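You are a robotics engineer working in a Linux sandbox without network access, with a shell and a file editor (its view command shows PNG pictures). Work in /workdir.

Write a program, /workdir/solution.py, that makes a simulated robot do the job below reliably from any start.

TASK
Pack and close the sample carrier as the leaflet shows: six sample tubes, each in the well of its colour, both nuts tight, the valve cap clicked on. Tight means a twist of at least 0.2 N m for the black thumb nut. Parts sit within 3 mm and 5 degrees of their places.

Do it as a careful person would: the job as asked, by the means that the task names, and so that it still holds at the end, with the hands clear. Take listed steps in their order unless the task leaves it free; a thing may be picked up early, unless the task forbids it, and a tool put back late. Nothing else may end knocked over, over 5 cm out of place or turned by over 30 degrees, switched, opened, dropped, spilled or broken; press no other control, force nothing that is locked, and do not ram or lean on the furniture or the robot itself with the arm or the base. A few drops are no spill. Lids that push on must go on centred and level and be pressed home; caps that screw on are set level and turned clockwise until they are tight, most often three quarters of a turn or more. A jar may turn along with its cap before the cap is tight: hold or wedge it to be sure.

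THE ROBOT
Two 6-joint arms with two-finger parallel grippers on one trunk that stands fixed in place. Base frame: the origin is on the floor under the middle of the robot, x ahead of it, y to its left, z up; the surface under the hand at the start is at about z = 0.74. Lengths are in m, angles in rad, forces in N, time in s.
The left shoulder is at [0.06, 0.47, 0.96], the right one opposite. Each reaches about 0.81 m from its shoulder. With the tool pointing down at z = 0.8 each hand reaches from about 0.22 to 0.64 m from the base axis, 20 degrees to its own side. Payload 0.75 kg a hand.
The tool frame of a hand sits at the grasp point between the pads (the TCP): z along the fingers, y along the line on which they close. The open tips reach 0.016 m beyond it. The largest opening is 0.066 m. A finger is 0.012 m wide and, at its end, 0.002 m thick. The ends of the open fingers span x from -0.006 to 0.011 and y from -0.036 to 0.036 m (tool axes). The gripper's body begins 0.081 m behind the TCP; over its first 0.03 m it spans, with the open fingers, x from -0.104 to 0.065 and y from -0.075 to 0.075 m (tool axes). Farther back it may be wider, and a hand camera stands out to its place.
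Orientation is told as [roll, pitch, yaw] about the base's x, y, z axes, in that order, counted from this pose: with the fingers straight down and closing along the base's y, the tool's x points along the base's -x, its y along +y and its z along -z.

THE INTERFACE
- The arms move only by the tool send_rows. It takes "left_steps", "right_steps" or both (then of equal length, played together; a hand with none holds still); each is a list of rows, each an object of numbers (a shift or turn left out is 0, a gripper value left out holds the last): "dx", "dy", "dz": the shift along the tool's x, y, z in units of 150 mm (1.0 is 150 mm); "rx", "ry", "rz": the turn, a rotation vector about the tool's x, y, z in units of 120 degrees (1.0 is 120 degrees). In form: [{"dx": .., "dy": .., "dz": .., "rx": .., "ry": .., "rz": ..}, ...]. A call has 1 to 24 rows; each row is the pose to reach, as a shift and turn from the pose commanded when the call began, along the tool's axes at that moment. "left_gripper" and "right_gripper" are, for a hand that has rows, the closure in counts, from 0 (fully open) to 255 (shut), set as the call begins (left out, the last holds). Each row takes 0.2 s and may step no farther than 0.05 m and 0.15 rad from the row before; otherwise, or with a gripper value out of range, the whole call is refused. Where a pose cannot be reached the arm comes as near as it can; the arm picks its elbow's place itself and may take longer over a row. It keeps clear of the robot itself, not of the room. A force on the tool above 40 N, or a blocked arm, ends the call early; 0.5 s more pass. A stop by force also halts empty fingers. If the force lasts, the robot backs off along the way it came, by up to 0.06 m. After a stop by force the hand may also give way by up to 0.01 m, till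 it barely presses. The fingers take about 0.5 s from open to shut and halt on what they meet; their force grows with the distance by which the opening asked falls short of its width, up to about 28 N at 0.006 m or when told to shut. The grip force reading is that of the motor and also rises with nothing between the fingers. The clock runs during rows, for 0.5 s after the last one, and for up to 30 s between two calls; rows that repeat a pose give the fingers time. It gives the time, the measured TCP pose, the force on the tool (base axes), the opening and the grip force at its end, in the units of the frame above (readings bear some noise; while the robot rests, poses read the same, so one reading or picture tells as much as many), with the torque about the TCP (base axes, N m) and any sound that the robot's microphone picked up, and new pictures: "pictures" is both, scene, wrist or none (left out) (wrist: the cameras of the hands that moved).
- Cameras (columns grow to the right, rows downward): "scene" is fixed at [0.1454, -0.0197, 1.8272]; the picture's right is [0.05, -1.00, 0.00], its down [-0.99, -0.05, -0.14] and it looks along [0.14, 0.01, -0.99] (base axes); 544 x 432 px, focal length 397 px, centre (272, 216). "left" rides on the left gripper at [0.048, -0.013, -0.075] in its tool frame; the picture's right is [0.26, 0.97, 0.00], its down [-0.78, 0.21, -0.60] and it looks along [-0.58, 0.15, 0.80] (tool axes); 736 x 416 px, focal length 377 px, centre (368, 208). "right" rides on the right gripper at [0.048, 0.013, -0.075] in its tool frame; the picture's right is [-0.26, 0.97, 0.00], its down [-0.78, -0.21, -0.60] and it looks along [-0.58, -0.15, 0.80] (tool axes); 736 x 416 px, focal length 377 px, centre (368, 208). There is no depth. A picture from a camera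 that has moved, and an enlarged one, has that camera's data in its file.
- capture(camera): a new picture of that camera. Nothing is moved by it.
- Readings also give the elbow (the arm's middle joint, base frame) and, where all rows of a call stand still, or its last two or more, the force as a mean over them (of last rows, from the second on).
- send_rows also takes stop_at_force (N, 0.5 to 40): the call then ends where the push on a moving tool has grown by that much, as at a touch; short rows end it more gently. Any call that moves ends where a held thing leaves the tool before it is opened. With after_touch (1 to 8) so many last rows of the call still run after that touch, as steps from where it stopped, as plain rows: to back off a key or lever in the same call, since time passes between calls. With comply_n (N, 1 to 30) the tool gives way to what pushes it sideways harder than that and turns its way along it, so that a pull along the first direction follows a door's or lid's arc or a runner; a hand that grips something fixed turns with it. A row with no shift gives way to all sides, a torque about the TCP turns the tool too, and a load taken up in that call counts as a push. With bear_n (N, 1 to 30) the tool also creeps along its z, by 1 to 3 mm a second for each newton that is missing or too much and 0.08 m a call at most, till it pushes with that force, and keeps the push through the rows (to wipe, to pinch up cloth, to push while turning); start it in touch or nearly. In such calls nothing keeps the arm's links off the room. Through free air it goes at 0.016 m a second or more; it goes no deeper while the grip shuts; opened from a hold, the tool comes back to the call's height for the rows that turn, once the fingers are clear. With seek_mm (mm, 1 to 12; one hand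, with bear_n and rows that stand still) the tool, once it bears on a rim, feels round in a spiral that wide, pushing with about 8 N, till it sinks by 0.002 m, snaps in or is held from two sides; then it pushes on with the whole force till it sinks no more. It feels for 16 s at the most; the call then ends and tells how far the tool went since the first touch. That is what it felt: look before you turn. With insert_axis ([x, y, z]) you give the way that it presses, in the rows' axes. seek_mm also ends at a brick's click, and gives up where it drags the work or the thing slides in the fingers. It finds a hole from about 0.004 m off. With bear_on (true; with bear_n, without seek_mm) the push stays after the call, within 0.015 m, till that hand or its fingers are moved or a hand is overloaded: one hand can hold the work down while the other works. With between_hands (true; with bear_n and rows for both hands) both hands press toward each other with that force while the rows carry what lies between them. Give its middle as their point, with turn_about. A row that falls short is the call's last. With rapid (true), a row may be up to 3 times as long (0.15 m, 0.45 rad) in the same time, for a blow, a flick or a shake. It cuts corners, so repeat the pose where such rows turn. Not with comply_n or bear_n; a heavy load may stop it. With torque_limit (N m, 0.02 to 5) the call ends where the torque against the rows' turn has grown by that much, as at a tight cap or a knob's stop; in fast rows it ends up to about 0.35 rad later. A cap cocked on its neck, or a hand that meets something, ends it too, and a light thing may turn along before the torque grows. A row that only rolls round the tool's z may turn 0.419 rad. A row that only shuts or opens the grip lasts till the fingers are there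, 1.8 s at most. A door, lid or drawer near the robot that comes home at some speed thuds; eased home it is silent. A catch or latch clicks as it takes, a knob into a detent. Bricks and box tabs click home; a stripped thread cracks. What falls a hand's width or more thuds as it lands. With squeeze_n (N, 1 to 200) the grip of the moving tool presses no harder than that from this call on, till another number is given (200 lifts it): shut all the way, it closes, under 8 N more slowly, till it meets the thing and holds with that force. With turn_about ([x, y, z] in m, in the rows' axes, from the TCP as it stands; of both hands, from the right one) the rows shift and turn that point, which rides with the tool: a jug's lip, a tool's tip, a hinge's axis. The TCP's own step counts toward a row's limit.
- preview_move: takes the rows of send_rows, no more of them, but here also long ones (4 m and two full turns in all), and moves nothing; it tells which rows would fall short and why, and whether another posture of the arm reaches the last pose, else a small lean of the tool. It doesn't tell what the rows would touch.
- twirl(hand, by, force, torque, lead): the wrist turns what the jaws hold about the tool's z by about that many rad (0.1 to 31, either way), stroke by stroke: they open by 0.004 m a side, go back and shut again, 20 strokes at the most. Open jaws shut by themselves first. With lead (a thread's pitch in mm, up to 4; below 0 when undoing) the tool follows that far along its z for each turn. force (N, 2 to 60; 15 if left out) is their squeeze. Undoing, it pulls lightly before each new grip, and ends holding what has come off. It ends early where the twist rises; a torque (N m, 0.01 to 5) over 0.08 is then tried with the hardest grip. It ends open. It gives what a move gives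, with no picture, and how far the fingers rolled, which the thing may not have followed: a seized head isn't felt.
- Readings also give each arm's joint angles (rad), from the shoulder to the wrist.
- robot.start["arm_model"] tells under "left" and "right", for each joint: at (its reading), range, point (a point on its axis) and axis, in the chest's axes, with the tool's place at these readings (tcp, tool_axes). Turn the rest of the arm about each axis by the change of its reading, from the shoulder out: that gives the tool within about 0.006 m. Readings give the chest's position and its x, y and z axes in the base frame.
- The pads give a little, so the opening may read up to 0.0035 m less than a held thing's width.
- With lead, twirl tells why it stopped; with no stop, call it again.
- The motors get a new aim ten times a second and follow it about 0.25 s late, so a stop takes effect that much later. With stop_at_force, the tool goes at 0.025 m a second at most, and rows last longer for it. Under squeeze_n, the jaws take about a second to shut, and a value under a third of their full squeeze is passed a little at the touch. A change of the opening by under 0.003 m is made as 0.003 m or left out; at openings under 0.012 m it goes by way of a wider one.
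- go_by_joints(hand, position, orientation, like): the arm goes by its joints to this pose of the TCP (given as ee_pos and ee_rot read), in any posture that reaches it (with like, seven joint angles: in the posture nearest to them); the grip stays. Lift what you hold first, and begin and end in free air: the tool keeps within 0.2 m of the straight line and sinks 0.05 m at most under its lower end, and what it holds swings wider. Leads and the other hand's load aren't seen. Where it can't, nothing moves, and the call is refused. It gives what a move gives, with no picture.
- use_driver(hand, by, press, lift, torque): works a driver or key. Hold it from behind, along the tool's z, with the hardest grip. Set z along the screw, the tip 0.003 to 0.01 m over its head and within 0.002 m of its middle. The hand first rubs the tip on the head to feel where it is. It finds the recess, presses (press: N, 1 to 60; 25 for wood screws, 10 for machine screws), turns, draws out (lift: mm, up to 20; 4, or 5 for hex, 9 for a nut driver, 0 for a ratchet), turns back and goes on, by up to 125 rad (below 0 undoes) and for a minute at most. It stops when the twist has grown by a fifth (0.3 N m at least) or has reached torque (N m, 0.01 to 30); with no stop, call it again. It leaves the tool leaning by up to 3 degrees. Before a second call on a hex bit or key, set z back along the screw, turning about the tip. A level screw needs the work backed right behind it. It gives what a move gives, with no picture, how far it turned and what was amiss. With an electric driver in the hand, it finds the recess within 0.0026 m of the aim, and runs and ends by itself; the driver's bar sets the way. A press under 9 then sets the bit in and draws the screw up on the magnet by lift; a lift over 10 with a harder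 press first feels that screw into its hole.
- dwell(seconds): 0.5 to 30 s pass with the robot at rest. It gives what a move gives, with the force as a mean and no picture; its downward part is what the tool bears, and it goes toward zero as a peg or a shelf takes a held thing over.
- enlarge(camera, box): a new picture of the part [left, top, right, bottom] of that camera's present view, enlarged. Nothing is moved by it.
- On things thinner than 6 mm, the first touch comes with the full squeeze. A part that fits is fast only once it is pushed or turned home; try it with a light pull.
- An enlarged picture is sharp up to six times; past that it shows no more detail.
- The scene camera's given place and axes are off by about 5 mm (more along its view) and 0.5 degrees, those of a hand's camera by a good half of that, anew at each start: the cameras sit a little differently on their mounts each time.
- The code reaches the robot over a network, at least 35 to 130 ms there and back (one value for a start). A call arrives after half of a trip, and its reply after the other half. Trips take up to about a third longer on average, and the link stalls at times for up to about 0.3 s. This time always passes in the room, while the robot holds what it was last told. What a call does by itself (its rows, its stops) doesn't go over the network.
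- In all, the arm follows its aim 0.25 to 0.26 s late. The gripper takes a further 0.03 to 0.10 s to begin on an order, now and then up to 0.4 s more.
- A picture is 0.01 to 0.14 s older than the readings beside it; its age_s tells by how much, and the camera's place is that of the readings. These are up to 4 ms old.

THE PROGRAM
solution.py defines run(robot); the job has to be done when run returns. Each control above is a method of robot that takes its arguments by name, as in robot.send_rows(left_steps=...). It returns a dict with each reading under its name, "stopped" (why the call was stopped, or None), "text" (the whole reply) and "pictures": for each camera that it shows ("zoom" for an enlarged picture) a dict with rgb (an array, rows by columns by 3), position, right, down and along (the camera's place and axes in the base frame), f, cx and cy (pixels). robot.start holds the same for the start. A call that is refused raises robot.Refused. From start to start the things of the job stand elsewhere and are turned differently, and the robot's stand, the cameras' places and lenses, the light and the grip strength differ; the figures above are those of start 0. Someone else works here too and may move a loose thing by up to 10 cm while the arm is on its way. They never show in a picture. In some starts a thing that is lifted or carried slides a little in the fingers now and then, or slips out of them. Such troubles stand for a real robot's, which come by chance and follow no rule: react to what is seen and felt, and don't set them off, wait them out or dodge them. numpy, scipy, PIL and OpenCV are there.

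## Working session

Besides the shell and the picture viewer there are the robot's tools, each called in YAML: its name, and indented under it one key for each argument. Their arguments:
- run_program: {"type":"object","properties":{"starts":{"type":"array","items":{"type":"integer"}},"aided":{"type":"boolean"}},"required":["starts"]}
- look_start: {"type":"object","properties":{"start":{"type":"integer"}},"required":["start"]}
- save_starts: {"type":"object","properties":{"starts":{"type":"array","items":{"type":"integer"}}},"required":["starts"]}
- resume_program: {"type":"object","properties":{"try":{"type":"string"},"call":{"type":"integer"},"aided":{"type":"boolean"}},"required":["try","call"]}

Start 0 reads:
time_s: 0.0
left_ee_pos: [0.3311, 0.124, 1.0341]
left_ee_rot: [0.019, 0.016, -0.002]
left_wrist_force: [-0.1, 0.2, -0.2]
left_ft_torque: [-0.01, -0.02, -0.04]
left_finger_gap: 0.0661
left_gripper_force: 0.0
left_joint angles: [0.906, 0.297, 0.0, 1.258, 0.0, 1.609, 0.902]
left_elbow: [0.1489, 0.3558, 1.229]
right_ee_pos: [0.3194, -0.1509, 1.0436]
right_ee_rot: [-0.018, 0.014, 0.004]
right_wrist_force: [0.0, 0.4, -0.3]
right_ft_torque: [-0.03, -0.01, 0.02]
right_finger_gap: 0.0661
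right_gripper_force: 0.1
right_joint angles: [0.888, 0.192, 0.0, 1.377, 0.002, 1.595, 0.883]
right_elbow: [0.1329, -0.3798, 1.2431]
chest position: [-0.0001, -0.0002, 0.9601]
chest axes: [[1.0, 0.0, 0.0], [0.0, 1.0, 0.0], [0.0, 0.0, 1.0]]
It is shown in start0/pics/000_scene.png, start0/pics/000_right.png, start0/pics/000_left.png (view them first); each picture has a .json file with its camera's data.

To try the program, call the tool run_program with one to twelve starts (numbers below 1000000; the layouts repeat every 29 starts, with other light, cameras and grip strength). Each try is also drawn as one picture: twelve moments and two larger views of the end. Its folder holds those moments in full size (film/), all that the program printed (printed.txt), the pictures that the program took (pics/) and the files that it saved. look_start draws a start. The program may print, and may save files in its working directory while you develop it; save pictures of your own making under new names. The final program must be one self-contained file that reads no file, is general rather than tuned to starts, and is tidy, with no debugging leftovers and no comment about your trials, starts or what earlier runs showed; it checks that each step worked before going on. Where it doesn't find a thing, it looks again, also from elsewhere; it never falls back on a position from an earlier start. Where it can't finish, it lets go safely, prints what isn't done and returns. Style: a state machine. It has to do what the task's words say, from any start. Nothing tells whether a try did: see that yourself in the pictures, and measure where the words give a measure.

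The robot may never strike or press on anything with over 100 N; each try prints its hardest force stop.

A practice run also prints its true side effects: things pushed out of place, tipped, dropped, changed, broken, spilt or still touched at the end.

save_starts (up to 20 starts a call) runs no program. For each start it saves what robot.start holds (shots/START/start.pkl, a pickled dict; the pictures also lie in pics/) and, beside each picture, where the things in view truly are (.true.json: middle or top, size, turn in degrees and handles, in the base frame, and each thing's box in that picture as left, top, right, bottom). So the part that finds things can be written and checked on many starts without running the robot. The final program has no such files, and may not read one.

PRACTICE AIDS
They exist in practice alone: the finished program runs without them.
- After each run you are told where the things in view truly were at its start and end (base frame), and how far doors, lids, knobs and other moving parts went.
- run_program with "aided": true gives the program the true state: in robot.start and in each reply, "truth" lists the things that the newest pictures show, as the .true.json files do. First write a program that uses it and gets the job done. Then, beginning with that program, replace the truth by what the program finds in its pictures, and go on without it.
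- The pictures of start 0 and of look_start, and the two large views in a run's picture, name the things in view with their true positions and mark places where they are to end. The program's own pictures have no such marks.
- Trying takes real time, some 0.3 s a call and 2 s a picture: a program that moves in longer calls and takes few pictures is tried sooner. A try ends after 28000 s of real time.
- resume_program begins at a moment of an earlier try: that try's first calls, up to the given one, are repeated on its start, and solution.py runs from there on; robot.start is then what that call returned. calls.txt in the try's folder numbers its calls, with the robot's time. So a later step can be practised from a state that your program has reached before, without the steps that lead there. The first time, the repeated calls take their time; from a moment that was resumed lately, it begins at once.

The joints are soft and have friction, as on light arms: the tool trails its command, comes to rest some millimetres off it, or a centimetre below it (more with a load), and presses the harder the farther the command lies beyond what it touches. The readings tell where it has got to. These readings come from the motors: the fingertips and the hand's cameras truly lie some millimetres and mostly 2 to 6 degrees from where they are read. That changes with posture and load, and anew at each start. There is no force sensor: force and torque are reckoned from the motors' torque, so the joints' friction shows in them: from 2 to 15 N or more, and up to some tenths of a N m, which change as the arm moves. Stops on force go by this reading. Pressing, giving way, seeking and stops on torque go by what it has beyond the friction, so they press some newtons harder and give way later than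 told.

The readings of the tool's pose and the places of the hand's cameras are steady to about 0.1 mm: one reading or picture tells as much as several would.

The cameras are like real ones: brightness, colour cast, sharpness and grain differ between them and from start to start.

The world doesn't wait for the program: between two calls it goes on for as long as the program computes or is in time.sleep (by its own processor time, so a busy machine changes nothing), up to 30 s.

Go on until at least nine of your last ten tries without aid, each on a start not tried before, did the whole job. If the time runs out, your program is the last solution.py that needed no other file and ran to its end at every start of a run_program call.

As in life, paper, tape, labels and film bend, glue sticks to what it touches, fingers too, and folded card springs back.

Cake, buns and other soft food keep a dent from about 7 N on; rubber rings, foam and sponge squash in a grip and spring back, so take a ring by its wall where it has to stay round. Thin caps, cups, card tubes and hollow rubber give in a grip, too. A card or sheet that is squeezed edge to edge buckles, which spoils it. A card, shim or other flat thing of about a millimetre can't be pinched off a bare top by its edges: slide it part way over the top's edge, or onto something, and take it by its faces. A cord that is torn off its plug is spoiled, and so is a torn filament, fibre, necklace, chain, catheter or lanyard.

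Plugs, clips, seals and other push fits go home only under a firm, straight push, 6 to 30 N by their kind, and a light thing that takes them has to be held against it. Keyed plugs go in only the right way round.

```bash
cd /workdir; ls -laR . | head -60; cat start0/pics/*.json; nproc; free -g; python3 -V
```

```text
.:
total 16
drwxr-xr-x  4 agent agent 4096 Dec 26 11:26 .
drwxr-xr-x 22 root  root  4096 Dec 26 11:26 ..
drwxr-xr-x  2 agent agent 4096 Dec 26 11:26 pics
drwxr-xr-x  3 agent agent 4096 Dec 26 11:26 start0

./pics:
total 8
drwxr-xr-x 2 agent agent 4096 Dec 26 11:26 .
drwxr-xr-x 4 agent agent 4096 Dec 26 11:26 ..

./start0:
total 12
drwxr-xr-x 3 agent agent 4096 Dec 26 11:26 .
drwxr-xr-x 4 agent agent 4096 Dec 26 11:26 ..
drwxr-xr-x 2 agent agent 4096 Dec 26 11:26 pics

./start0/pics:
total 1192
drwxr-xr-x 2 agent agent   4096 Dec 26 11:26 .
drwxr-xr-x 3 agent agent   4096 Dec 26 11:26 ..
-rw-r--r-- 1 agent agent    196 Jan  1  1970 000_left.json
-rw-r--r-- 1 agent agent 471802 Jan  1  1970 000_left.png
-rw-r--r-- 1 agent agent    200 Jan  1  1970 000_right.json
-rw-r--r-- 1 agent agent 403932 Jan  1  1970 000_right.png
-rw-r--r-- 1 agent agent    198 Jan  1  1970 000_scene.json
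-rw-r--r-- 1 agent agent 315953 Jan  1  1970 000_scene.png
{"position": [0.284, 0.1099, 1.1089], "right": [-0.254, 0.9669, 0.0221], "down": [0.7854, 0.1928, 0.5883], "along": [0.5646, 0.1668, -0.8084], "f": 377.1, "cx": 368.0, "cy": 208.0, "age_s": 0.023}{"position": [0.2725, -0.1372, 1.1182], "right": [0.2524, 0.9674, -0.0204], "down": [0.7856, -0.1925, 0.588], "along": [0.5649, -0.1644, -0.8086], "f": 377.1, "cx": 368.0, "cy": 208.0, "age_s": 0.043}{"position": [0.1454, -0.0197, 1.8272], "right": [0.0526, -0.9986, 0.0], "down": [-0.9881, -0.052, -0.1445], "along": [0.1443, 0.0076, -0.9895], "f": 397.3, "cx": 272.0, "cy": 216.0, "age_s": 0.067}2
               total        used        free      shared  buff/cache   available
Mem:               3           0           3           0           0           3
Swap:              0           0           0
Python 3.13.15
```

View /workdir/start0/pics/000_scene.png

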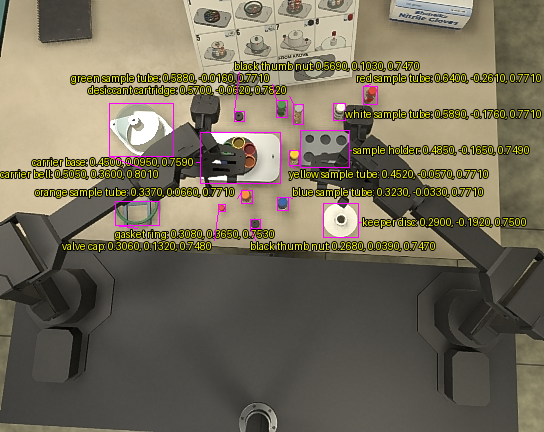

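View /workdir/start0/pics/000_right.png

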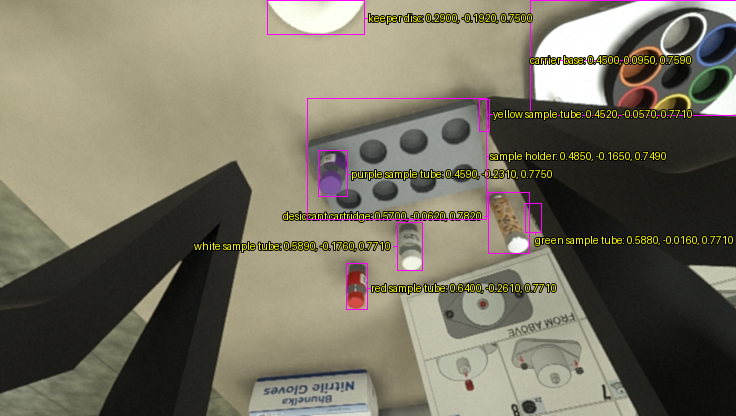

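View /workdir/start0/pics/000_left.png

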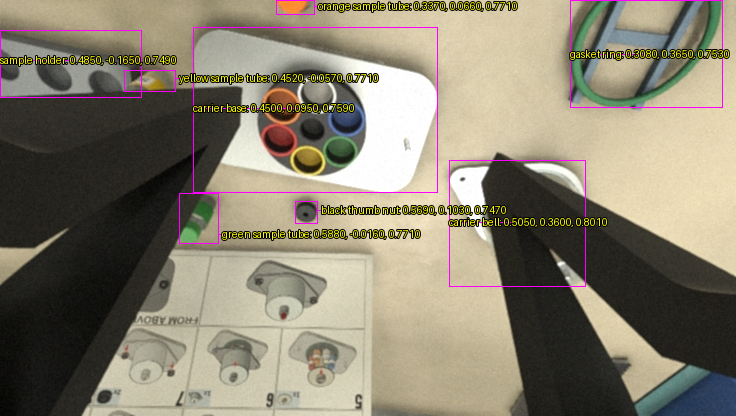

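save_starts:
  starts: [0,1,2,3,4,5,6,7,8,9,10,11,12,13,14,15,16,17,18,19]

```text
shots/0: start.pkl, pics/000_scene.true.json, pics/000_right.true.json, pics/000_left.true.json
shots/1: start.pkl, pics/000_scene.true.json, pics/000_right.true.json, pics/000_left.true.json
shots/2: start.pkl, pics/000_scene.true.json, pics/000_right.true.json, pics/000_left.true.json
shots/3: start.pkl, pics/000_scene.true.json, pics/000_right.true.json, pics/000_left.true.json
shots/4: start.pkl, pics/000_scene.true.json, pics/000_right.true.json, pics/000_left.true.json
shots/5: start.pkl, pics/000_scene.true.json, pics/000_right.true.json, pics/000_left.true.json
shots/6: start.pkl, pics/000_scene.true.json, pics/000_right.true.json, pics/000_left.true.json
shots/7: start.pkl, pics/000_scene.true.json, pics/000_right.true.json, pics/000_left.true.json
shots/8: start.pkl, pics/000_scene.true.json, pics/000_right.true.json, pics/000_left.true.json
shots/9: start.pkl, pics/000_scene.true.json, pics/000_right.true.json, pics/000_left.true.json
shots/10: start.pkl, pics/000_scene.true.json, pics/000_right.true.json, pics/000_left.true.json
shots/11: start.pkl, pics/000_scene.true.json, pics/000_right.true.json, pics/000_left.true.json
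shots/12: start.pkl, pics/000_scene.true.json, pics/000_right.true.json, pics/000_left.true.json
shots/13: start.pkl, pics/000_scene.true.json, pics/000_right.true.json, pics/000_left.true.json
shots/14: start.pkl, pics/000_scene.true.json, pics/000_right.true.json, pics/000_left.true.json
shots/15: start.pkl, pics/000_scene.true.json, pics/000_right.true.json, pics/000_left.true.json
shots/16: start.pkl, pics/000_scene.true.json, pics/000_right.true.json, pics/000_left.true.json
shots/17: start.pkl, pics/000_scene.true.json, pics/000_right.true.json, pics/000_left.true.json
shots/18: start.pkl, pics/000_scene.true.json, pics/000_right.true.json, pics/000_left.true.json
shots/19: start.pkl, pics/000_scene.true.json, pics/000_right.true.json, pics/000_left.true.json
```

look_start:
  start: 1

```text
time_s: 0.0
left_ee_pos: [0.3167, 0.158, 1.0692]
left_ee_rot: [0.016, 0.014, -0.002]
left_wrist_force: [0.3, 0.2, 0.5]
left_ft_torque: [-0.02, 0.0, 0.0]
left_finger_gap: 0.066
left_gripper_force: 0.1
left_joint angles: [0.881, 0.169, 0.0, 1.323, 0.0, 1.67, 0.88]
left_elbow: [0.1291, 0.3862, 1.2461]
right_ee_pos: [0.2766, -0.0815, 1.045]
right_ee_rot: [-0.019, 0.011, 0.005]
right_wrist_force: [0.2, 0.2, -0.1]
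right_ft_torque: [0.01, 0.02, -0.02]
right_finger_gap: 0.066
right_gripper_force: 0.1
right_joint angles: [1.061, 0.316, 0.0, 1.194, 0.0, 1.653, 1.056]
right_elbow: [0.133, -0.339, 1.2271]
chest position: [0.0001, 0.0, 0.9601]
chest axes: [[1.0, 0.0004, 0.0], [-0.0004, 1.0, 0.0], [0.0, 0.0, 1.0]]
pictures: runs/002_start1/pics/000_scene.png, runs/002_start1/pics/000_right.png, runs/002_start1/pics/000_left.png
```

```bash
cd /workdir; ls -R shots/0; cat shots/0/pics/000_scene.true.json; python3 -c "
import pickle
d=pickle.load(open('shots/0/start.pkl','rb'))
for k,v in d.items():
    if k=='pictures':
        for c,p in v.items(): print(c,{a:(b if a!='rgb' else b.shape) for a,b in p.items()})
    else: print(k,repr(v))
"; pip list 2>/dev/null
```

```text
shots/0:
pics
start.pkl

shots/0/pics:
000_left.json
000_left.png
000_left.true.json
000_right.json
000_right.png
000_right.true.json
000_scene.json
000_scene.png
000_scene.true.json
{"time_s": 0.0, "things": [{"name": "carrier base", "centre": [0.45, 0.095, 0.759], "size": [0.228, 0.136, 0.038], "yaw": -89.0, "tilt": 0, "foot_top_z": [0.74, 0.778], "box": [200, 132, 280, 183]}, {"name": "gasket ring", "centre": [0.308, 0.365, 0.753], "size": [0.12, 0.12, 0.006], "yaw": -83.0, "tilt": 0, "foot_top_z": [0.75, 0.756], "box": [115, 201, 159, 225]}, {"name": "desiccant cartridge", "centre": [0.57, -0.062, 0.782], "size": [0.022, 0.022, 0.084], "yaw": 62.0, "tilt": 0, "foot_top_z": [0.74, 0.824], "box": [293, 104, 303, 124]}, {"name": "keeper disc", "centre": [0.29, -0.192, 0.75], "size": [0.094, 0.094, 0.019], "yaw": 50.0, "tilt": 0, "foot_top_z": [0.74, 0.759], "box": [323, 203, 358, 237]}, {"name": "carrier bell", "centre": [0.505, 0.36, 0.801], "size": [0.218, 0.128, 0.121], "yaw": -104.0, "tilt": 0, "foot_top_z": [0.74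, 0.861], "box": [109, 103, 173, 156]}, {"name": "red sample tube", "centre": [0.64, -0.261, 0.771], "size": [0.027, 0.027, 0.062], "yaw": 172.0, "tilt": 0, "foot_top_z": [0.74, 0.802], "box": [363, 86, 377, 104]}, {"name": "yellow sample tube", "centre": [0.452, -0.057, 0.771], "size": [0.027, 0.027, 0.062], "yaw": -57.0, "tilt": 0, "foot_top_z": [0.74, 0.802], "box": [289, 150, 299, 165]}, {"name": "green sample tube", "centre": [0.588, -0.016, 0.771], "size": [0.027, 0.027, 0.062], "yaw": 6.0, "tilt": 0, "foot_top_z": [0.74, 0.802], "box": [276, 100, 287, 117]}, {"name": "blue sample tube", "centre": [0.323, -0.033, 0.771], "size": [0.027, 0.027, 0.062], "yaw": 40.0, "tilt": 0, "foot_top_z": [0.74, 0.802], "box": [277, 197, 288, 210]}, {"name": "white sample tube", "centre": [0.589, -0.176, 0.771], "size": [0.027, 0.027, 0.062], "yaw": -116.0, "tilt": 0, "foot_top_z": [0.74, 0.802], "box": [333, 103, 345, 120]}, {"name": "orange sample tube", "centre": [0.337, 0.066, 0.771], "size": [0.027, 0.027, 0.062], "yaw": -87.0, "tilt": 0, "foot_top_z": [0.74, 0.802], "box": [241, 190, 252, 203]}, {"name": "black thumb nut", "centre": [0.268, 0.039, 0.747], "size": [0.026, 0.025, 0.014], "yaw": 22.0, "tilt": 0, "foot_top_z": [0.74, 0.754], "box": [250, 219, 260, 228]}, {"name": "black thumb nut", "centre": [0.569, 0.103, 0.747], "size": [0.026, 0.025, 0.014], "yaw": 38.0, "tilt": 0, "foot_top_z": [0.74, 0.754], "box": [234, 111, 244, 121]}, {"name": "valve cap", "centre": [0.306, 0.132, 0.748], "size": [0.017, 0.017, 0.016], "yaw": 32.0, "tilt": 0, "foot_top_z": [0.74, 0.756], "box": [218, 204, 225, 211]}, {"name": "purple sample tube", "centre": [0.459, -0.231, 0.775], "size": [0.027, 0.027, 0.062], "yaw": -61.0, "tilt": 0, "foot_top_z": [0.744, 0.806]}, {"name": "sample holder",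 "centre": [0.485, -0.165, 0.749], "size": [0.18, 0.1, 0.018], "yaw": -90.0, "tilt": 0, "foot_top_z": [0.74, 0.758], "box": [300, 130, 349, 167]}]}stopped None
text 'time_s: 0.0\nleft_ee_pos: [0.3311, 0.124, 1.0341]\nleft_ee_rot: [0.019, 0.016, -0.002]\nleft_wrist_force: [-0.1, 0.2, -0.2]\nleft_ft_torque: [-0.01, -0.02, -0.04]\nleft_finger_gap: 0.0661\nleft_gripper_force: 0.0\nleft_joint angles: [0.906, 0.297, 0.0, 1.258, 0.0, 1.609, 0.902]\nleft_elbow: [0.1489, 0.3558, 1.229]\nright_ee_pos: [0.3194, -0.1509, 1.0436]\nright_ee_rot: [-0.018, 0.014, 0.004]\nright_wrist_force: [0.0, 0.4, -0.3]\nright_ft_torque: [-0.03, -0.01, 0.02]\nright_finger_gap: 0.0661\nright_gripper_force: 0.1\nright_joint angles: [0.888, 0.192, 0.0, 1.377, 0.002, 1.595, 0.883]\nright_elbow: [0.1329, -0.3798, 1.2431]\nchest position: [-0.0001, -0.0002, 0.9601]\nchest axes: [[1.0, 0.0, 0.0], [0.0, 1.0, 0.0], [0.0, 0.0, 1.0]]'
time_s 0.0
left_ee_pos [0.3311, 0.124, 1.0341]
left_ee_rot [0.019, 0.016, -0.002]
left_wrist_force [-0.1, 0.2, -0.2]
left_ft_torque [-0.01, -0.02, -0.04]
left_finger_gap 0.0661
left_gripper_force 0.0
left_joint angles [0.906, 0.297, 0.0, 1.258, 0.0, 1.609, 0.902]
left_elbow [0.1489, 0.3558, 1.229]
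right_ee_pos [0.3194, -0.1509, 1.0436]
right_ee_rot [-0.018, 0.014, 0.004]
right_wrist_force [0.0, 0.4, -0.3]
right_ft_torque [-0.03, -0.01, 0.02]
right_finger_gap 0.0661
right_gripper_force 0.1
right_joint angles [0.888, 0.192, 0.0, 1.377, 0.002, 1.595, 0.883]
right_elbow [0.1329, -0.3798, 1.2431]
chest position [-0.0001, -0.0002, 0.9601]
chest axes [[1.0, 0.0, 0.0], [0.0, 1.0, 0.0], [0.0, 0.0, 1.0]]
scene {'position': array([ 0.1454, -0.0197,  1.8272]), 'right': array([ 0.0526, -0.9986,  0.    ]), 'down': array([-0.9881, -0.052 , -0.1445]), 'along': array([ 0.1443,  0.0076, -0.9895]), 'f': 397.3, 'cx': 272.0, 'cy': 216.0, 'age_s': 0.067, 'rgb': (432, 544, 3)}
right {'position': array([ 0.2725, -0.1372,  1.1182]), 'right': array([ 0.2524,  0.9674, -0.0204]), 'down': array([ 0.7856, -0.1925,  0.588 ]), 'along': array([ 0.5649, -0.1644, -0.8086]), 'f': 377.1, 'cx': 368.0, 'cy': 208.0, 'age_s': 0.043, 'rgb': (416, 736, 3)}
left {'position': array([0.284 , 0.1099, 1.1089]), 'right': array([-0.254 ,  0.9669,  0.0221]), 'down': array([0.7854, 0.1928, 0.5883]), 'along': array([ 0.5646,  0.1668, -0.8084]), 'f': 377.1, 'cx': 368.0, 'cy': 208.0, 'age_s': 0.023, 'rgb': (416, 736, 3)}
arm_model {'left': {'at': [0.90583, 0.29688, 0.0, 1.25891, 0.00087, 1.61007, 0.90303], 'range': [[-3.05433, 3.05433], [-1.81514, 1.22173], [0.0, 0.0], [0.03491, 3.10669], [-3.05433, 3.05433], [-1.8326, 2.19911], [-3.05433, 3.05433]], 'point': [[0.06, 0.47, -0.048], [0.06, 0.47, 0.0], [0.06, 0.47, 0.0], [0.1493, 0.3561, 0.2694], [0.2727, 0.1987, 0.2724], [0.3344, 0.1201, 0.2739], [0.3327, 0.122, 0.1692]], 'axis': [[0.0, 0.0, -1.0], [0.7869, 0.617, 0.0], [0.0, 0.0, 0.0], [0.7869, 0.617, 0.0], [-0.617, 0.7868, -0.015], [0.7869, 0.617, -0.0009], [0.0157, -0.0186, 0.9997]], 'slides': [False, False, False,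 False, False, False, False], 'tcp': [0.3313, 0.1238, 0.0742], 'tool_axes': [[-0.9999, 0.0019, 0.0149], [0.0022, 0.9998, 0.0185], [-0.0149, 0.0186, -0.9997]]}, 'right': {'at': [0.8875, 0.19251, 0.0, 1.37741, 0.00105, 1.59471, 0.88349], 'range': [[-3.05433, 3.05433], [-1.81514, 1.22173], [0.0, 0.0], [0.03491, 3.10669], [-3.05433, 3.05433], [-1.8326, 2.19911], [-3.05433, 3.05433]], 'point': [[0.06, -0.47, -0.0481], [0.06, -0.47, 0.0], [0.06, -0.47, 0.0], [0.1331, -0.3802, 0.2831], [0.2594, -0.2251, 0.2832], [0.3225, -0.1475, 0.2833], [0.3209, -0.1493, 0.1786]], 'axis': [[0.0, 0.0, 1.0], [-0.7755, 0.6313, 0.0], [0.0, 0.0, 0.0], [-0.7755, 0.6313, 0.0], [0.6313, 0.7755, 0.0009], [-0.7755, 0.6313, 0.001], [-0.0153, -0.0173, -0.9997]], 'slides': [False, False, False, False, False, False, False], 'tcp': [0.3195, -0.151, 0.0836], 'tool_axes': [[-0.9999, -0.003, 0.0146], [-0.0033, 0.9998, -0.0172], [-0.0145, -0.0173, -0.9997]]}}
```

View /workdir/runs/002_start1/pics/000_scene.png

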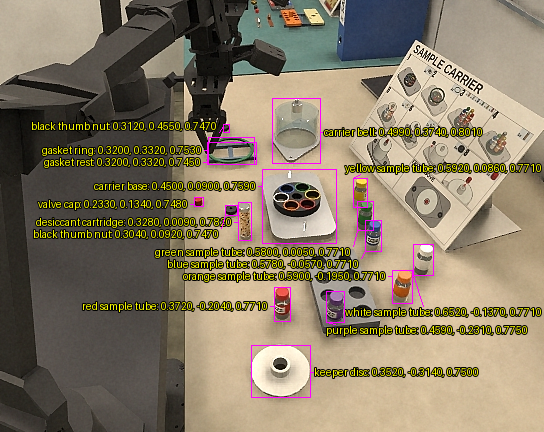

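save_starts:
  starts: [20,21,22,23,24,25,26,27,28,29,30,31,58,59]

```text
shots/20: start.pkl, pics/000_scene.true.json, pics/000_right.true.json, pics/000_left.true.json
shots/21: start.pkl, pics/000_scene.true.json, pics/000_right.true.json, pics/000_left.true.json
shots/22: start.pkl, pics/000_scene.true.json, pics/000_right.true.json, pics/000_left.true.json
shots/23: start.pkl, pics/000_scene.true.json, pics/000_right.true.json, pics/000_left.true.json
shots/24: start.pkl, pics/000_scene.true.json, pics/000_right.true.json, pics/000_left.true.json
shots/25: start.pkl, pics/000_scene.true.json, pics/000_right.true.json, pics/000_left.true.json
shots/26: start.pkl, pics/000_scene.true.json, pics/000_right.true.json, pics/000_left.true.json
shots/27: start.pkl, pics/000_scene.true.json, pics/000_right.true.json, pics/000_left.true.json
shots/28: start.pkl, pics/000_scene.true.json, pics/000_right.true.json, pics/000_left.true.json
shots/29: start.pkl, pics/000_scene.true.json, pics/000_right.true.json, pics/000_left.true.json
shots/30: start.pkl, pics/000_scene.true.json, pics/000_right.true.json, pics/000_left.true.json
shots/31: start.pkl, pics/000_scene.true.json, pics/000_right.true.json, pics/000_left.true.json
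shots/58: start.pkl, pics/000_scene.true.json, pics/000_right.true.json, pics/000_left.true.json
shots/59: start.pkl, pics/000_scene.true.json, pics/000_right.true.json, pics/000_left.true.json
```

```bash
cd /workdir; mkdir -p v; cat > sheet.py <<'E'
import pickle,numpy as np,cv2,sys
from PIL import Image
def load(s): return pickle.load(open(f'shots/{s}/start.pkl','rb'))
for k,rng in enumerate([range(0,12),range(12,24),[24,25,26,27,28,29,30,31,58,59]]):
    ims=[]
    for s in rng:
        p=load(s)['pictures']['scene']
        print(s,p['position'],p['along'],p['f'],p['rgb'].shape, load(s)['pictures']['left']['f'])
        im=p['rgb'].copy(); cv2.putText(im,str(s),(5,25),0,0.9,(255,255,0),2); ims.append(im)
    while len(ims)<12: ims.append(ims[0]*0)
    Image.fromarray(np.vstack([np.hstack(ims[i*4:i*4+4]) for i in range(3)])).save(f'v/sheet{k}.png')
E
python3 sheet.py
```

```text
0 [ 0.1454 -0.0197  1.8272] [ 0.1443  0.0076 -0.9895] 397.3 (432, 544, 3) 377.1
1 [ 0.2768 -0.7603  1.4316] [ 0.0966  0.758  -0.6451] 495.4 (432, 544, 3) 377.1
2 [0.0262 0.8167 1.5092] [ 0.3925 -0.5689 -0.7227] 525.5 (432, 544, 3) 377.1
3 [0.1803 1.0881 1.808 ] [ 0.2014 -0.6753 -0.7095] 591.5 (432, 544, 3) 377.1
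4 [ 0.0874 -1.0553  1.5934] [ 0.3264  0.7461 -0.5804] 593.5 (432, 544, 3) 377.1
5 [0.062  0.8746 1.4615] [ 0.4536 -0.6075 -0.652 ] 521.8 (432, 544, 3) 377.1
6 [ 0.1437 -0.5897  1.6519] [ 0.2176  0.5578 -0.801 ] 487.0 (432, 544, 3) 377.1
7 [0.2145 0.9488 1.4206] [ 0.251  -0.7767 -0.5776] 501.6 (432, 544, 3) 377.1
8 [0.2826 0.79   1.5109] [ 0.1715 -0.6967 -0.6966] 490.9 (432, 544, 3) 377.1
9 [0.2766 1.0329 1.3864] [ 0.1815 -0.8005 -0.5711] 536.2 (432, 544, 3) 377.1
10 [-0.0027  1.1243  1.8756] [ 0.2577 -0.6358 -0.7276] 593.5 (432, 544, 3) 377.1
11 [0.1982 0.7604 1.5035] [ 0.2308 -0.6963 -0.6796] 512.7 (432, 544, 3) 377.1
12 [0.3285 0.8323 1.5063] [ 0.1714 -0.6733 -0.7192] 448.0 (432, 544, 3) 377.1
13 [ 0.0295 -0.2903  1.6787] [ 0.3772  0.3306 -0.8651] 480.9 (432, 544, 3) 377.1
14 [-0.0984  0.8575  1.4113] [ 0.5356 -0.5939 -0.6003] 467.8 (432, 544, 3) 377.1
15 [ 0.2051 -1.1677  1.9656] [ 0.1427  0.7259 -0.6729] 593.5 (432, 544, 3) 377.1
16 [0.1305 1.2171 1.5557] [ 0.1934 -0.8265 -0.5287] 593.5 (432, 544, 3) 377.1
17 [ 0.2521 -0.6183  1.4313] [ 0.1966  0.7218 -0.6636] 541.4 (432, 544, 3) 377.1
18 [0.1664 0.888  1.3546] [ 0.2531 -0.7808 -0.5712] 556.6 (432, 544, 3) 377.1
19 [0.2111 0.8749 1.4202] [ 0.3021 -0.7529 -0.5847] 503.3 (432, 544, 3) 377.1
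20 [0.1703 0.892  1.489 ] [ 0.3629 -0.6718 -0.6457] 478.9 (432, 544, 3) 377.1
21 [0.1101 0.9544 1.3398] [ 0.3245 -0.7487 -0.5781] 518.0 (432, 544, 3) 377.1
22 [0.1352 0.9747 1.3844] [ 0.2927 -0.7485 -0.595 ] 533.6 (432, 544, 3) 377.1
23 [0.4569 0.9779 1.3686] [-0.0567 -0.8101 -0.5836] 471.6 (432, 544, 3) 377.1
24 [0.1276 1.1365 1.5521] [ 0.1913 -0.8139 -0.5487] 593.5 (432, 544, 3) 377.1
25 [ 0.3848 -0.7958  1.3831] [-0.0569  0.7912 -0.6089] 459.7 (432, 544, 3) 377.1
26 [ 0.1397 -0.6773  1.8476] [ 0.284   0.5682 -0.7723] 593.5 (432, 544, 3) 377.1
27 [0.1112 0.8635 1.5103] [ 0.3398 -0.635  -0.6938] 466.8 (432, 544, 3) 377.1
28 [0.1078 0.8202 1.5383] [ 0.3656 -0.6245 -0.6902] 469.7 (432, 544, 3) 377.1
29 [ 0.1761 -0.8051  1.8176] [ 0.216   0.612  -0.7608] 593.5 (432, 544, 3) 377.1
30 [ 0.0534 -1.0611  2.1845] [ 0.2187  0.5903 -0.777 ] 593.5 (432, 544, 3) 377.1
31 [0.1116 0.8793 1.4749] [ 0.327  -0.6374 -0.6977] 512.2 (432, 544, 3) 377.1
58 [-0.0176  0.7632  1.4671] [ 0.3284 -0.6892 -0.6459] 481.7 (432, 544, 3) 377.1
59 [0.036  0.8291 1.3915] [ 0.3235 -0.7384 -0.5917] 484.8 (432, 544, 3) 377.1
```

View /workdir/v/sheet0.png

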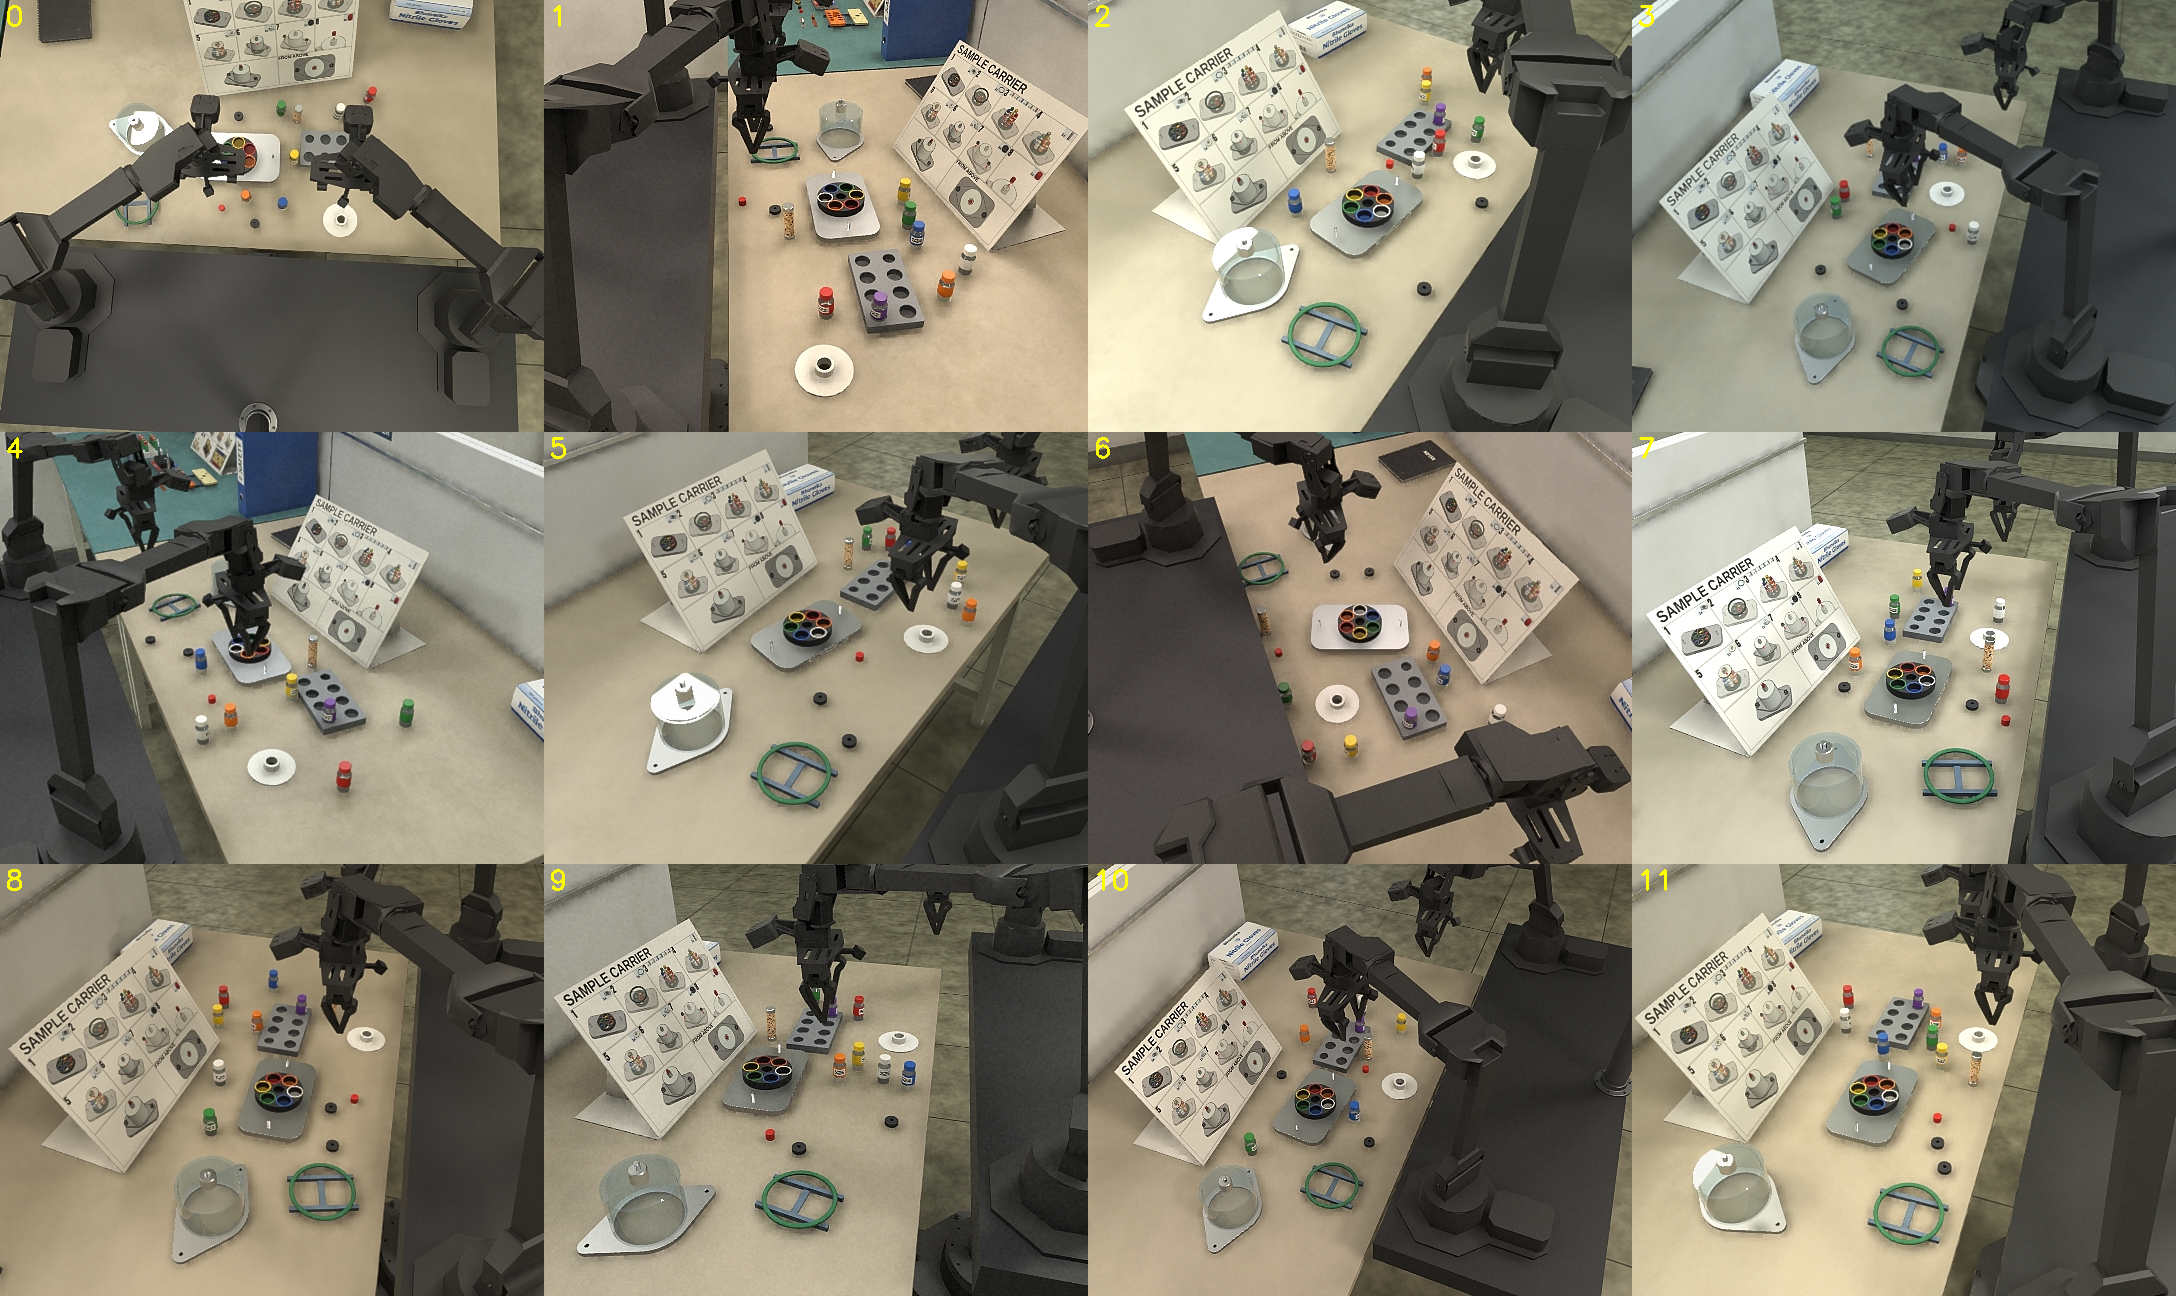

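View /workdir/v/sheet1.png

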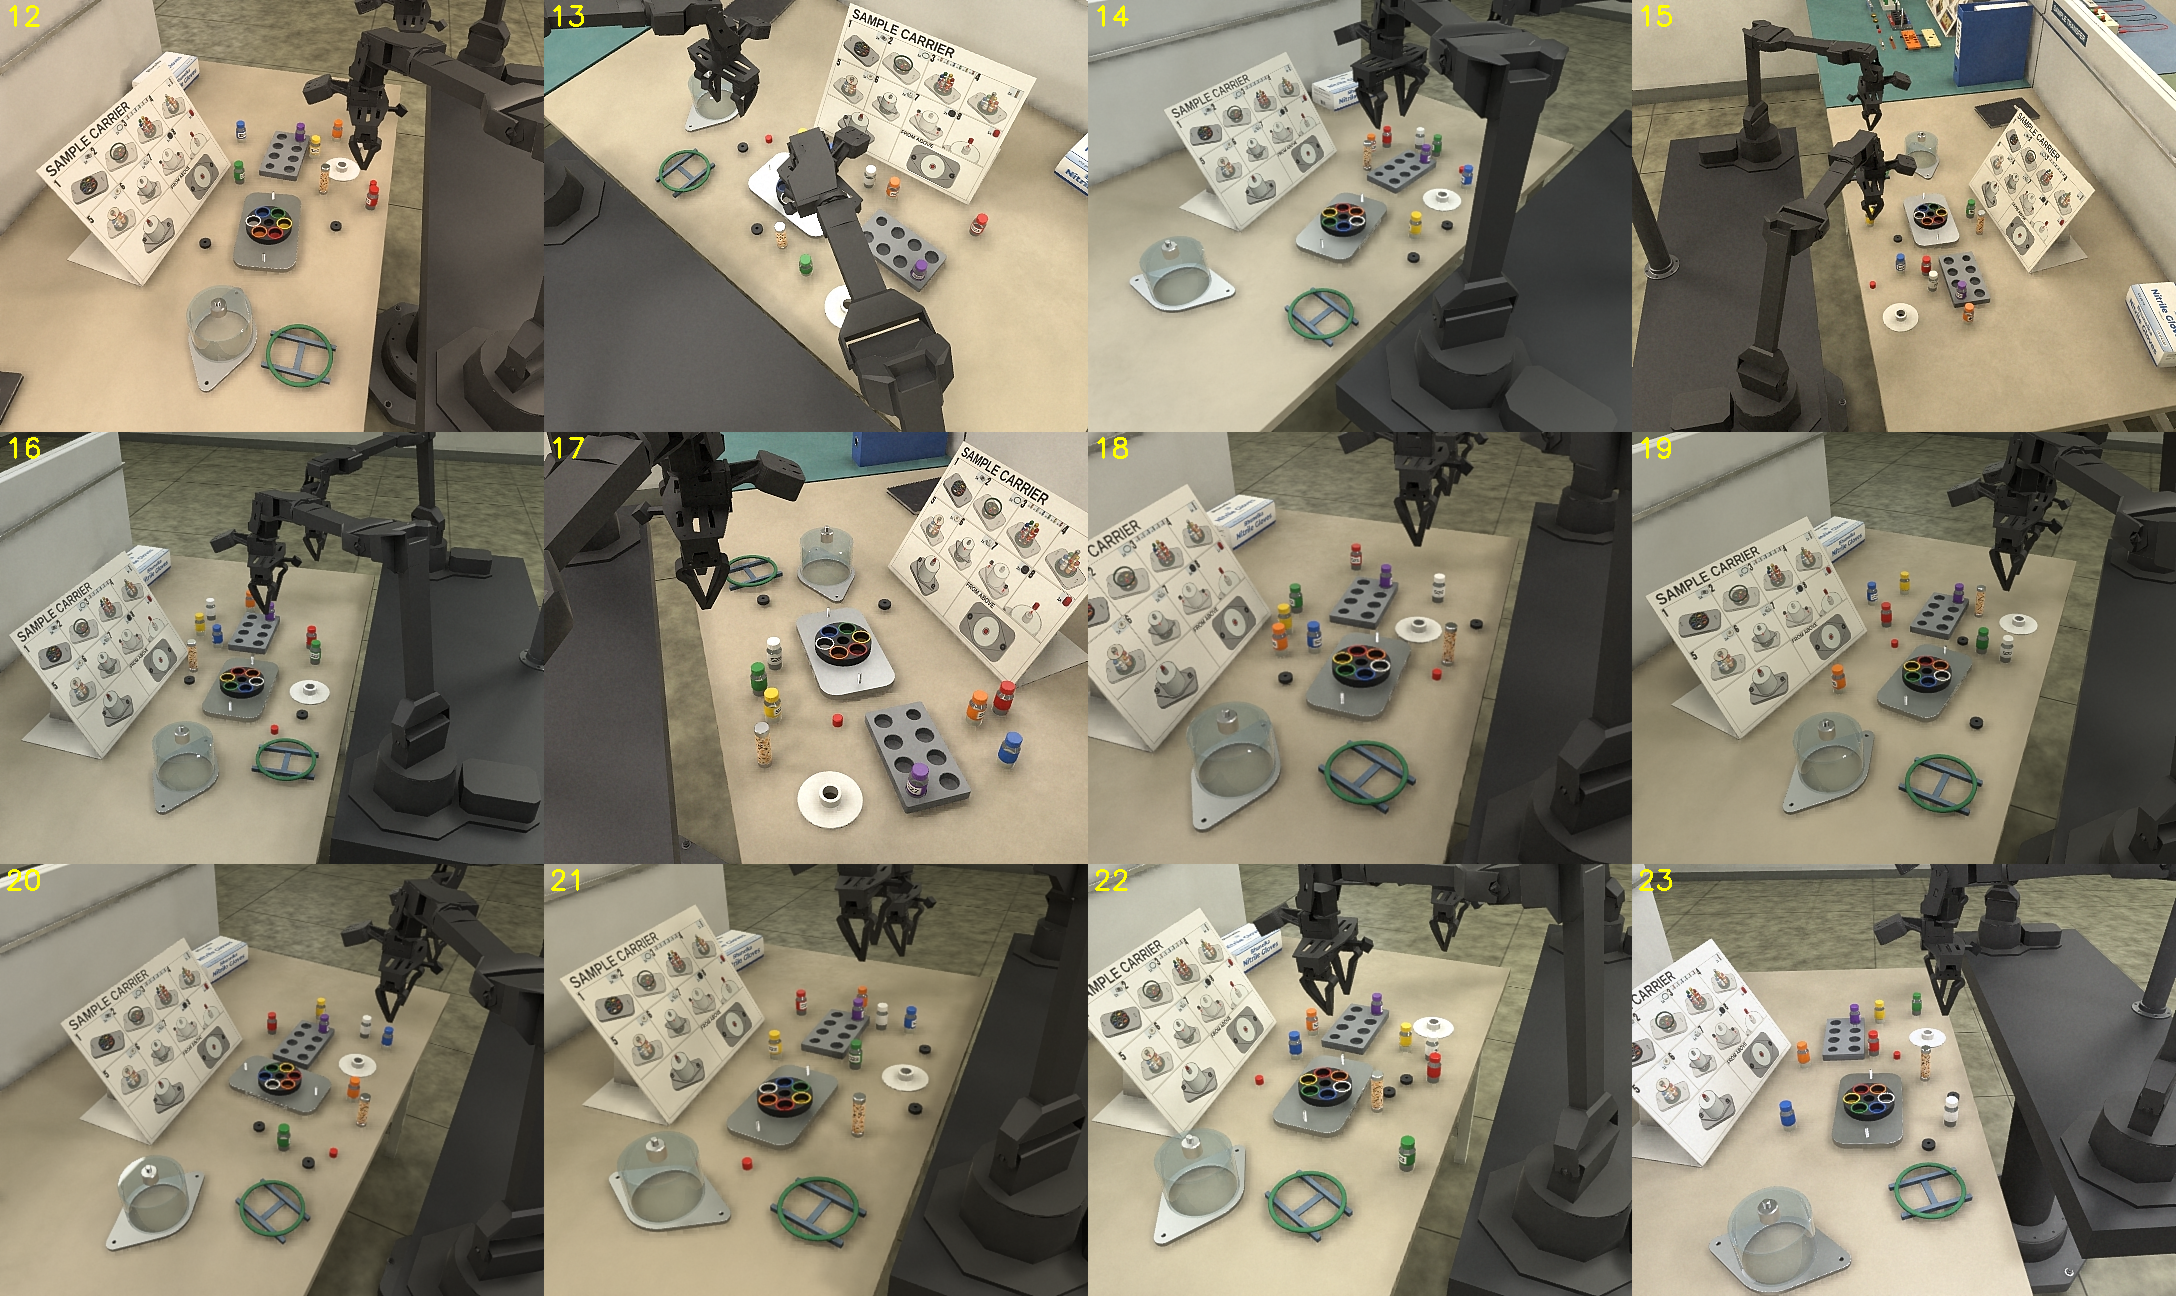

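```bash
cd /workdir; cat > lay.py <<'E'
import json,glob,numpy as np,collections
from PIL import Image, ImageDraw
T={}
for s in list(range(32))+[58,59]:
    th={}
    for c in ['scene','left','right']:
        for t in json.load(open(f'shots/{s}/pics/000_{c}.true.json'))['things']:
            th[(t['name'],tuple(t['centre']))]=t
    T[s]=list(th.values())
json.dump(T,open('truth.json','w'))
d=collections.defaultdict(list)
for s in T:
    for t in T[s]: d[t['name']].append(t['centre']+[t['yaw']]+t['size'])
np.set_printoptions(precision=3,suppress=True,linewidth=200)
for k,v in d.items():
    v=np.array(v); print(k,len(v),v.min(0),v.max(0))
im=Image.new('RGB',(2000,1680),'white');D=ImageDraw.Draw(im)
col={'red':'red','yellow':'gold','green':'green','blue':'blue','white':'gray','orange':'orange','purple':'purple','black':'black','valve':'magenta','desiccant':'brown','keeper':'cyan','gasket':'darkgreen'}
for s in range(30):
    ox=(s%5)*400+200; oy=(s//5)*280+330
    def P(x,y): return (ox-y*380,oy-x*450*380/450)
    D.text((ox-190,oy-320),str(s),fill='black')
    D.rectangle([ox-200,oy-330,ox+199,oy-51],outline='gray')
    for t in T[s]:
        x,y,z=t['centre'];a=np.radians(t['yaw']);sx,sy,_=t['size']
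        c=col.get(t['name'].split()[0],'black')
        if abs(sx-sy)<0.003:
            u,v=P(x,y);r=sx/2*380;D.ellipse([u-r,v-r,u+r,v+r],outline=c,fill=c if r<8 else None)
        else:
            D.polygon([P(x+np.cos(a)*i*sx/2-np.sin(a)*j*sy/2,y+np.sin(a)*i*sx/2+np.cos(a)*j*sy/2) for i,j in[(1,1),(1,-1),(-1,-1),(-1,1)]],outline=c)
im.save('v/lay.png')
E
python3 lay.py
```

```text
carrier base 34 [   0.407    0.04     0.759 -105.       0.228    0.136    0.038] [  0.605   0.27    0.759 179.      0.228   0.136   0.038]
gasket ring 34 [   0.237    0.284    0.753 -113.       0.12     0.12     0.006] [  0.438   0.494   0.753 -72.      0.12    0.12    0.006]
desiccant cartridge 34 [   0.197   -0.249    0.782 -173.       0.022    0.022    0.084] [  0.688   0.29    0.782 178.      0.022   0.022   0.084]
keeper disc 33 [   0.284   -0.317    0.75  -175.       0.094    0.094    0.019] [  0.43    0.116   0.75  173.      0.094   0.094   0.019]
carrier bell 34 [   0.444    0.34     0.801 -179.       0.218    0.128    0.121] [  0.654   0.611   0.801 175.      0.218   0.128   0.121]
red sample tube 34 [   0.197   -0.419    0.771 -175.       0.027    0.027    0.062] [  0.711   0.142   0.775 172.      0.027   0.027   0.062]
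yellow sample tube 34 [   0.277   -0.302    0.771 -173.       0.027    0.027    0.062] [  0.667   0.226   0.771 177.      0.027   0.027   0.062]
green sample tube 34 [   0.19    -0.38     0.771 -180.       0.027    0.027    0.062] [  0.706   0.444   0.771 175.      0.027   0.027   0.062]
blue sample tube 33 [   0.298   -0.335    0.771 -161.       0.027    0.027    0.062] [  0.725   0.283   0.771 168.      0.027   0.027   0.062]
white sample tube 34 [   0.295   -0.314    0.771 -173.       0.027    0.027    0.062] [  0.652   0.27    0.771 122.      0.027   0.027   0.062]
orange sample tube 34 [   0.25    -0.258    0.771 -178.       0.027    0.027    0.062] [  0.663   0.185   0.771 177.      0.027   0.027   0.062]
black thumb nut 67 [   0.244   -0.097    0.747 -175.       0.026    0.025    0.014] [  0.635   0.551   0.747 170.      0.026   0.025   0.014]
valve cap 34 [   0.207   -0.181    0.748 -162.       0.017    0.017    0.016] [  0.645   0.437   0.748 139.      0.017   0.017   0.016]
purple sample tube 34 [  0.409  -0.281   0.775 -69.      0.027   0.027   0.062] [  0.559  -0.031   0.775 -61.      0.027   0.027   0.062]
sample holder 24 [  0.435  -0.215   0.749 -98.      0.18    0.1     0.018] [  0.588  -0.015   0.749 -90.      0.18    0.1     0.018]
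gasket rest 12 [   0.308    0.332    0.745 -101.       0.072    0.124    0.01 ] [  0.438   0.472   0.745 -74.      0.072   0.124   0.01 ]
sample carrier leaflet 1 [  0.72    0.23    0.873 -86.      0.42    0.193   0.265] [  0.72    0.23    0.873 -86.      0.42    0.193   0.265]
```

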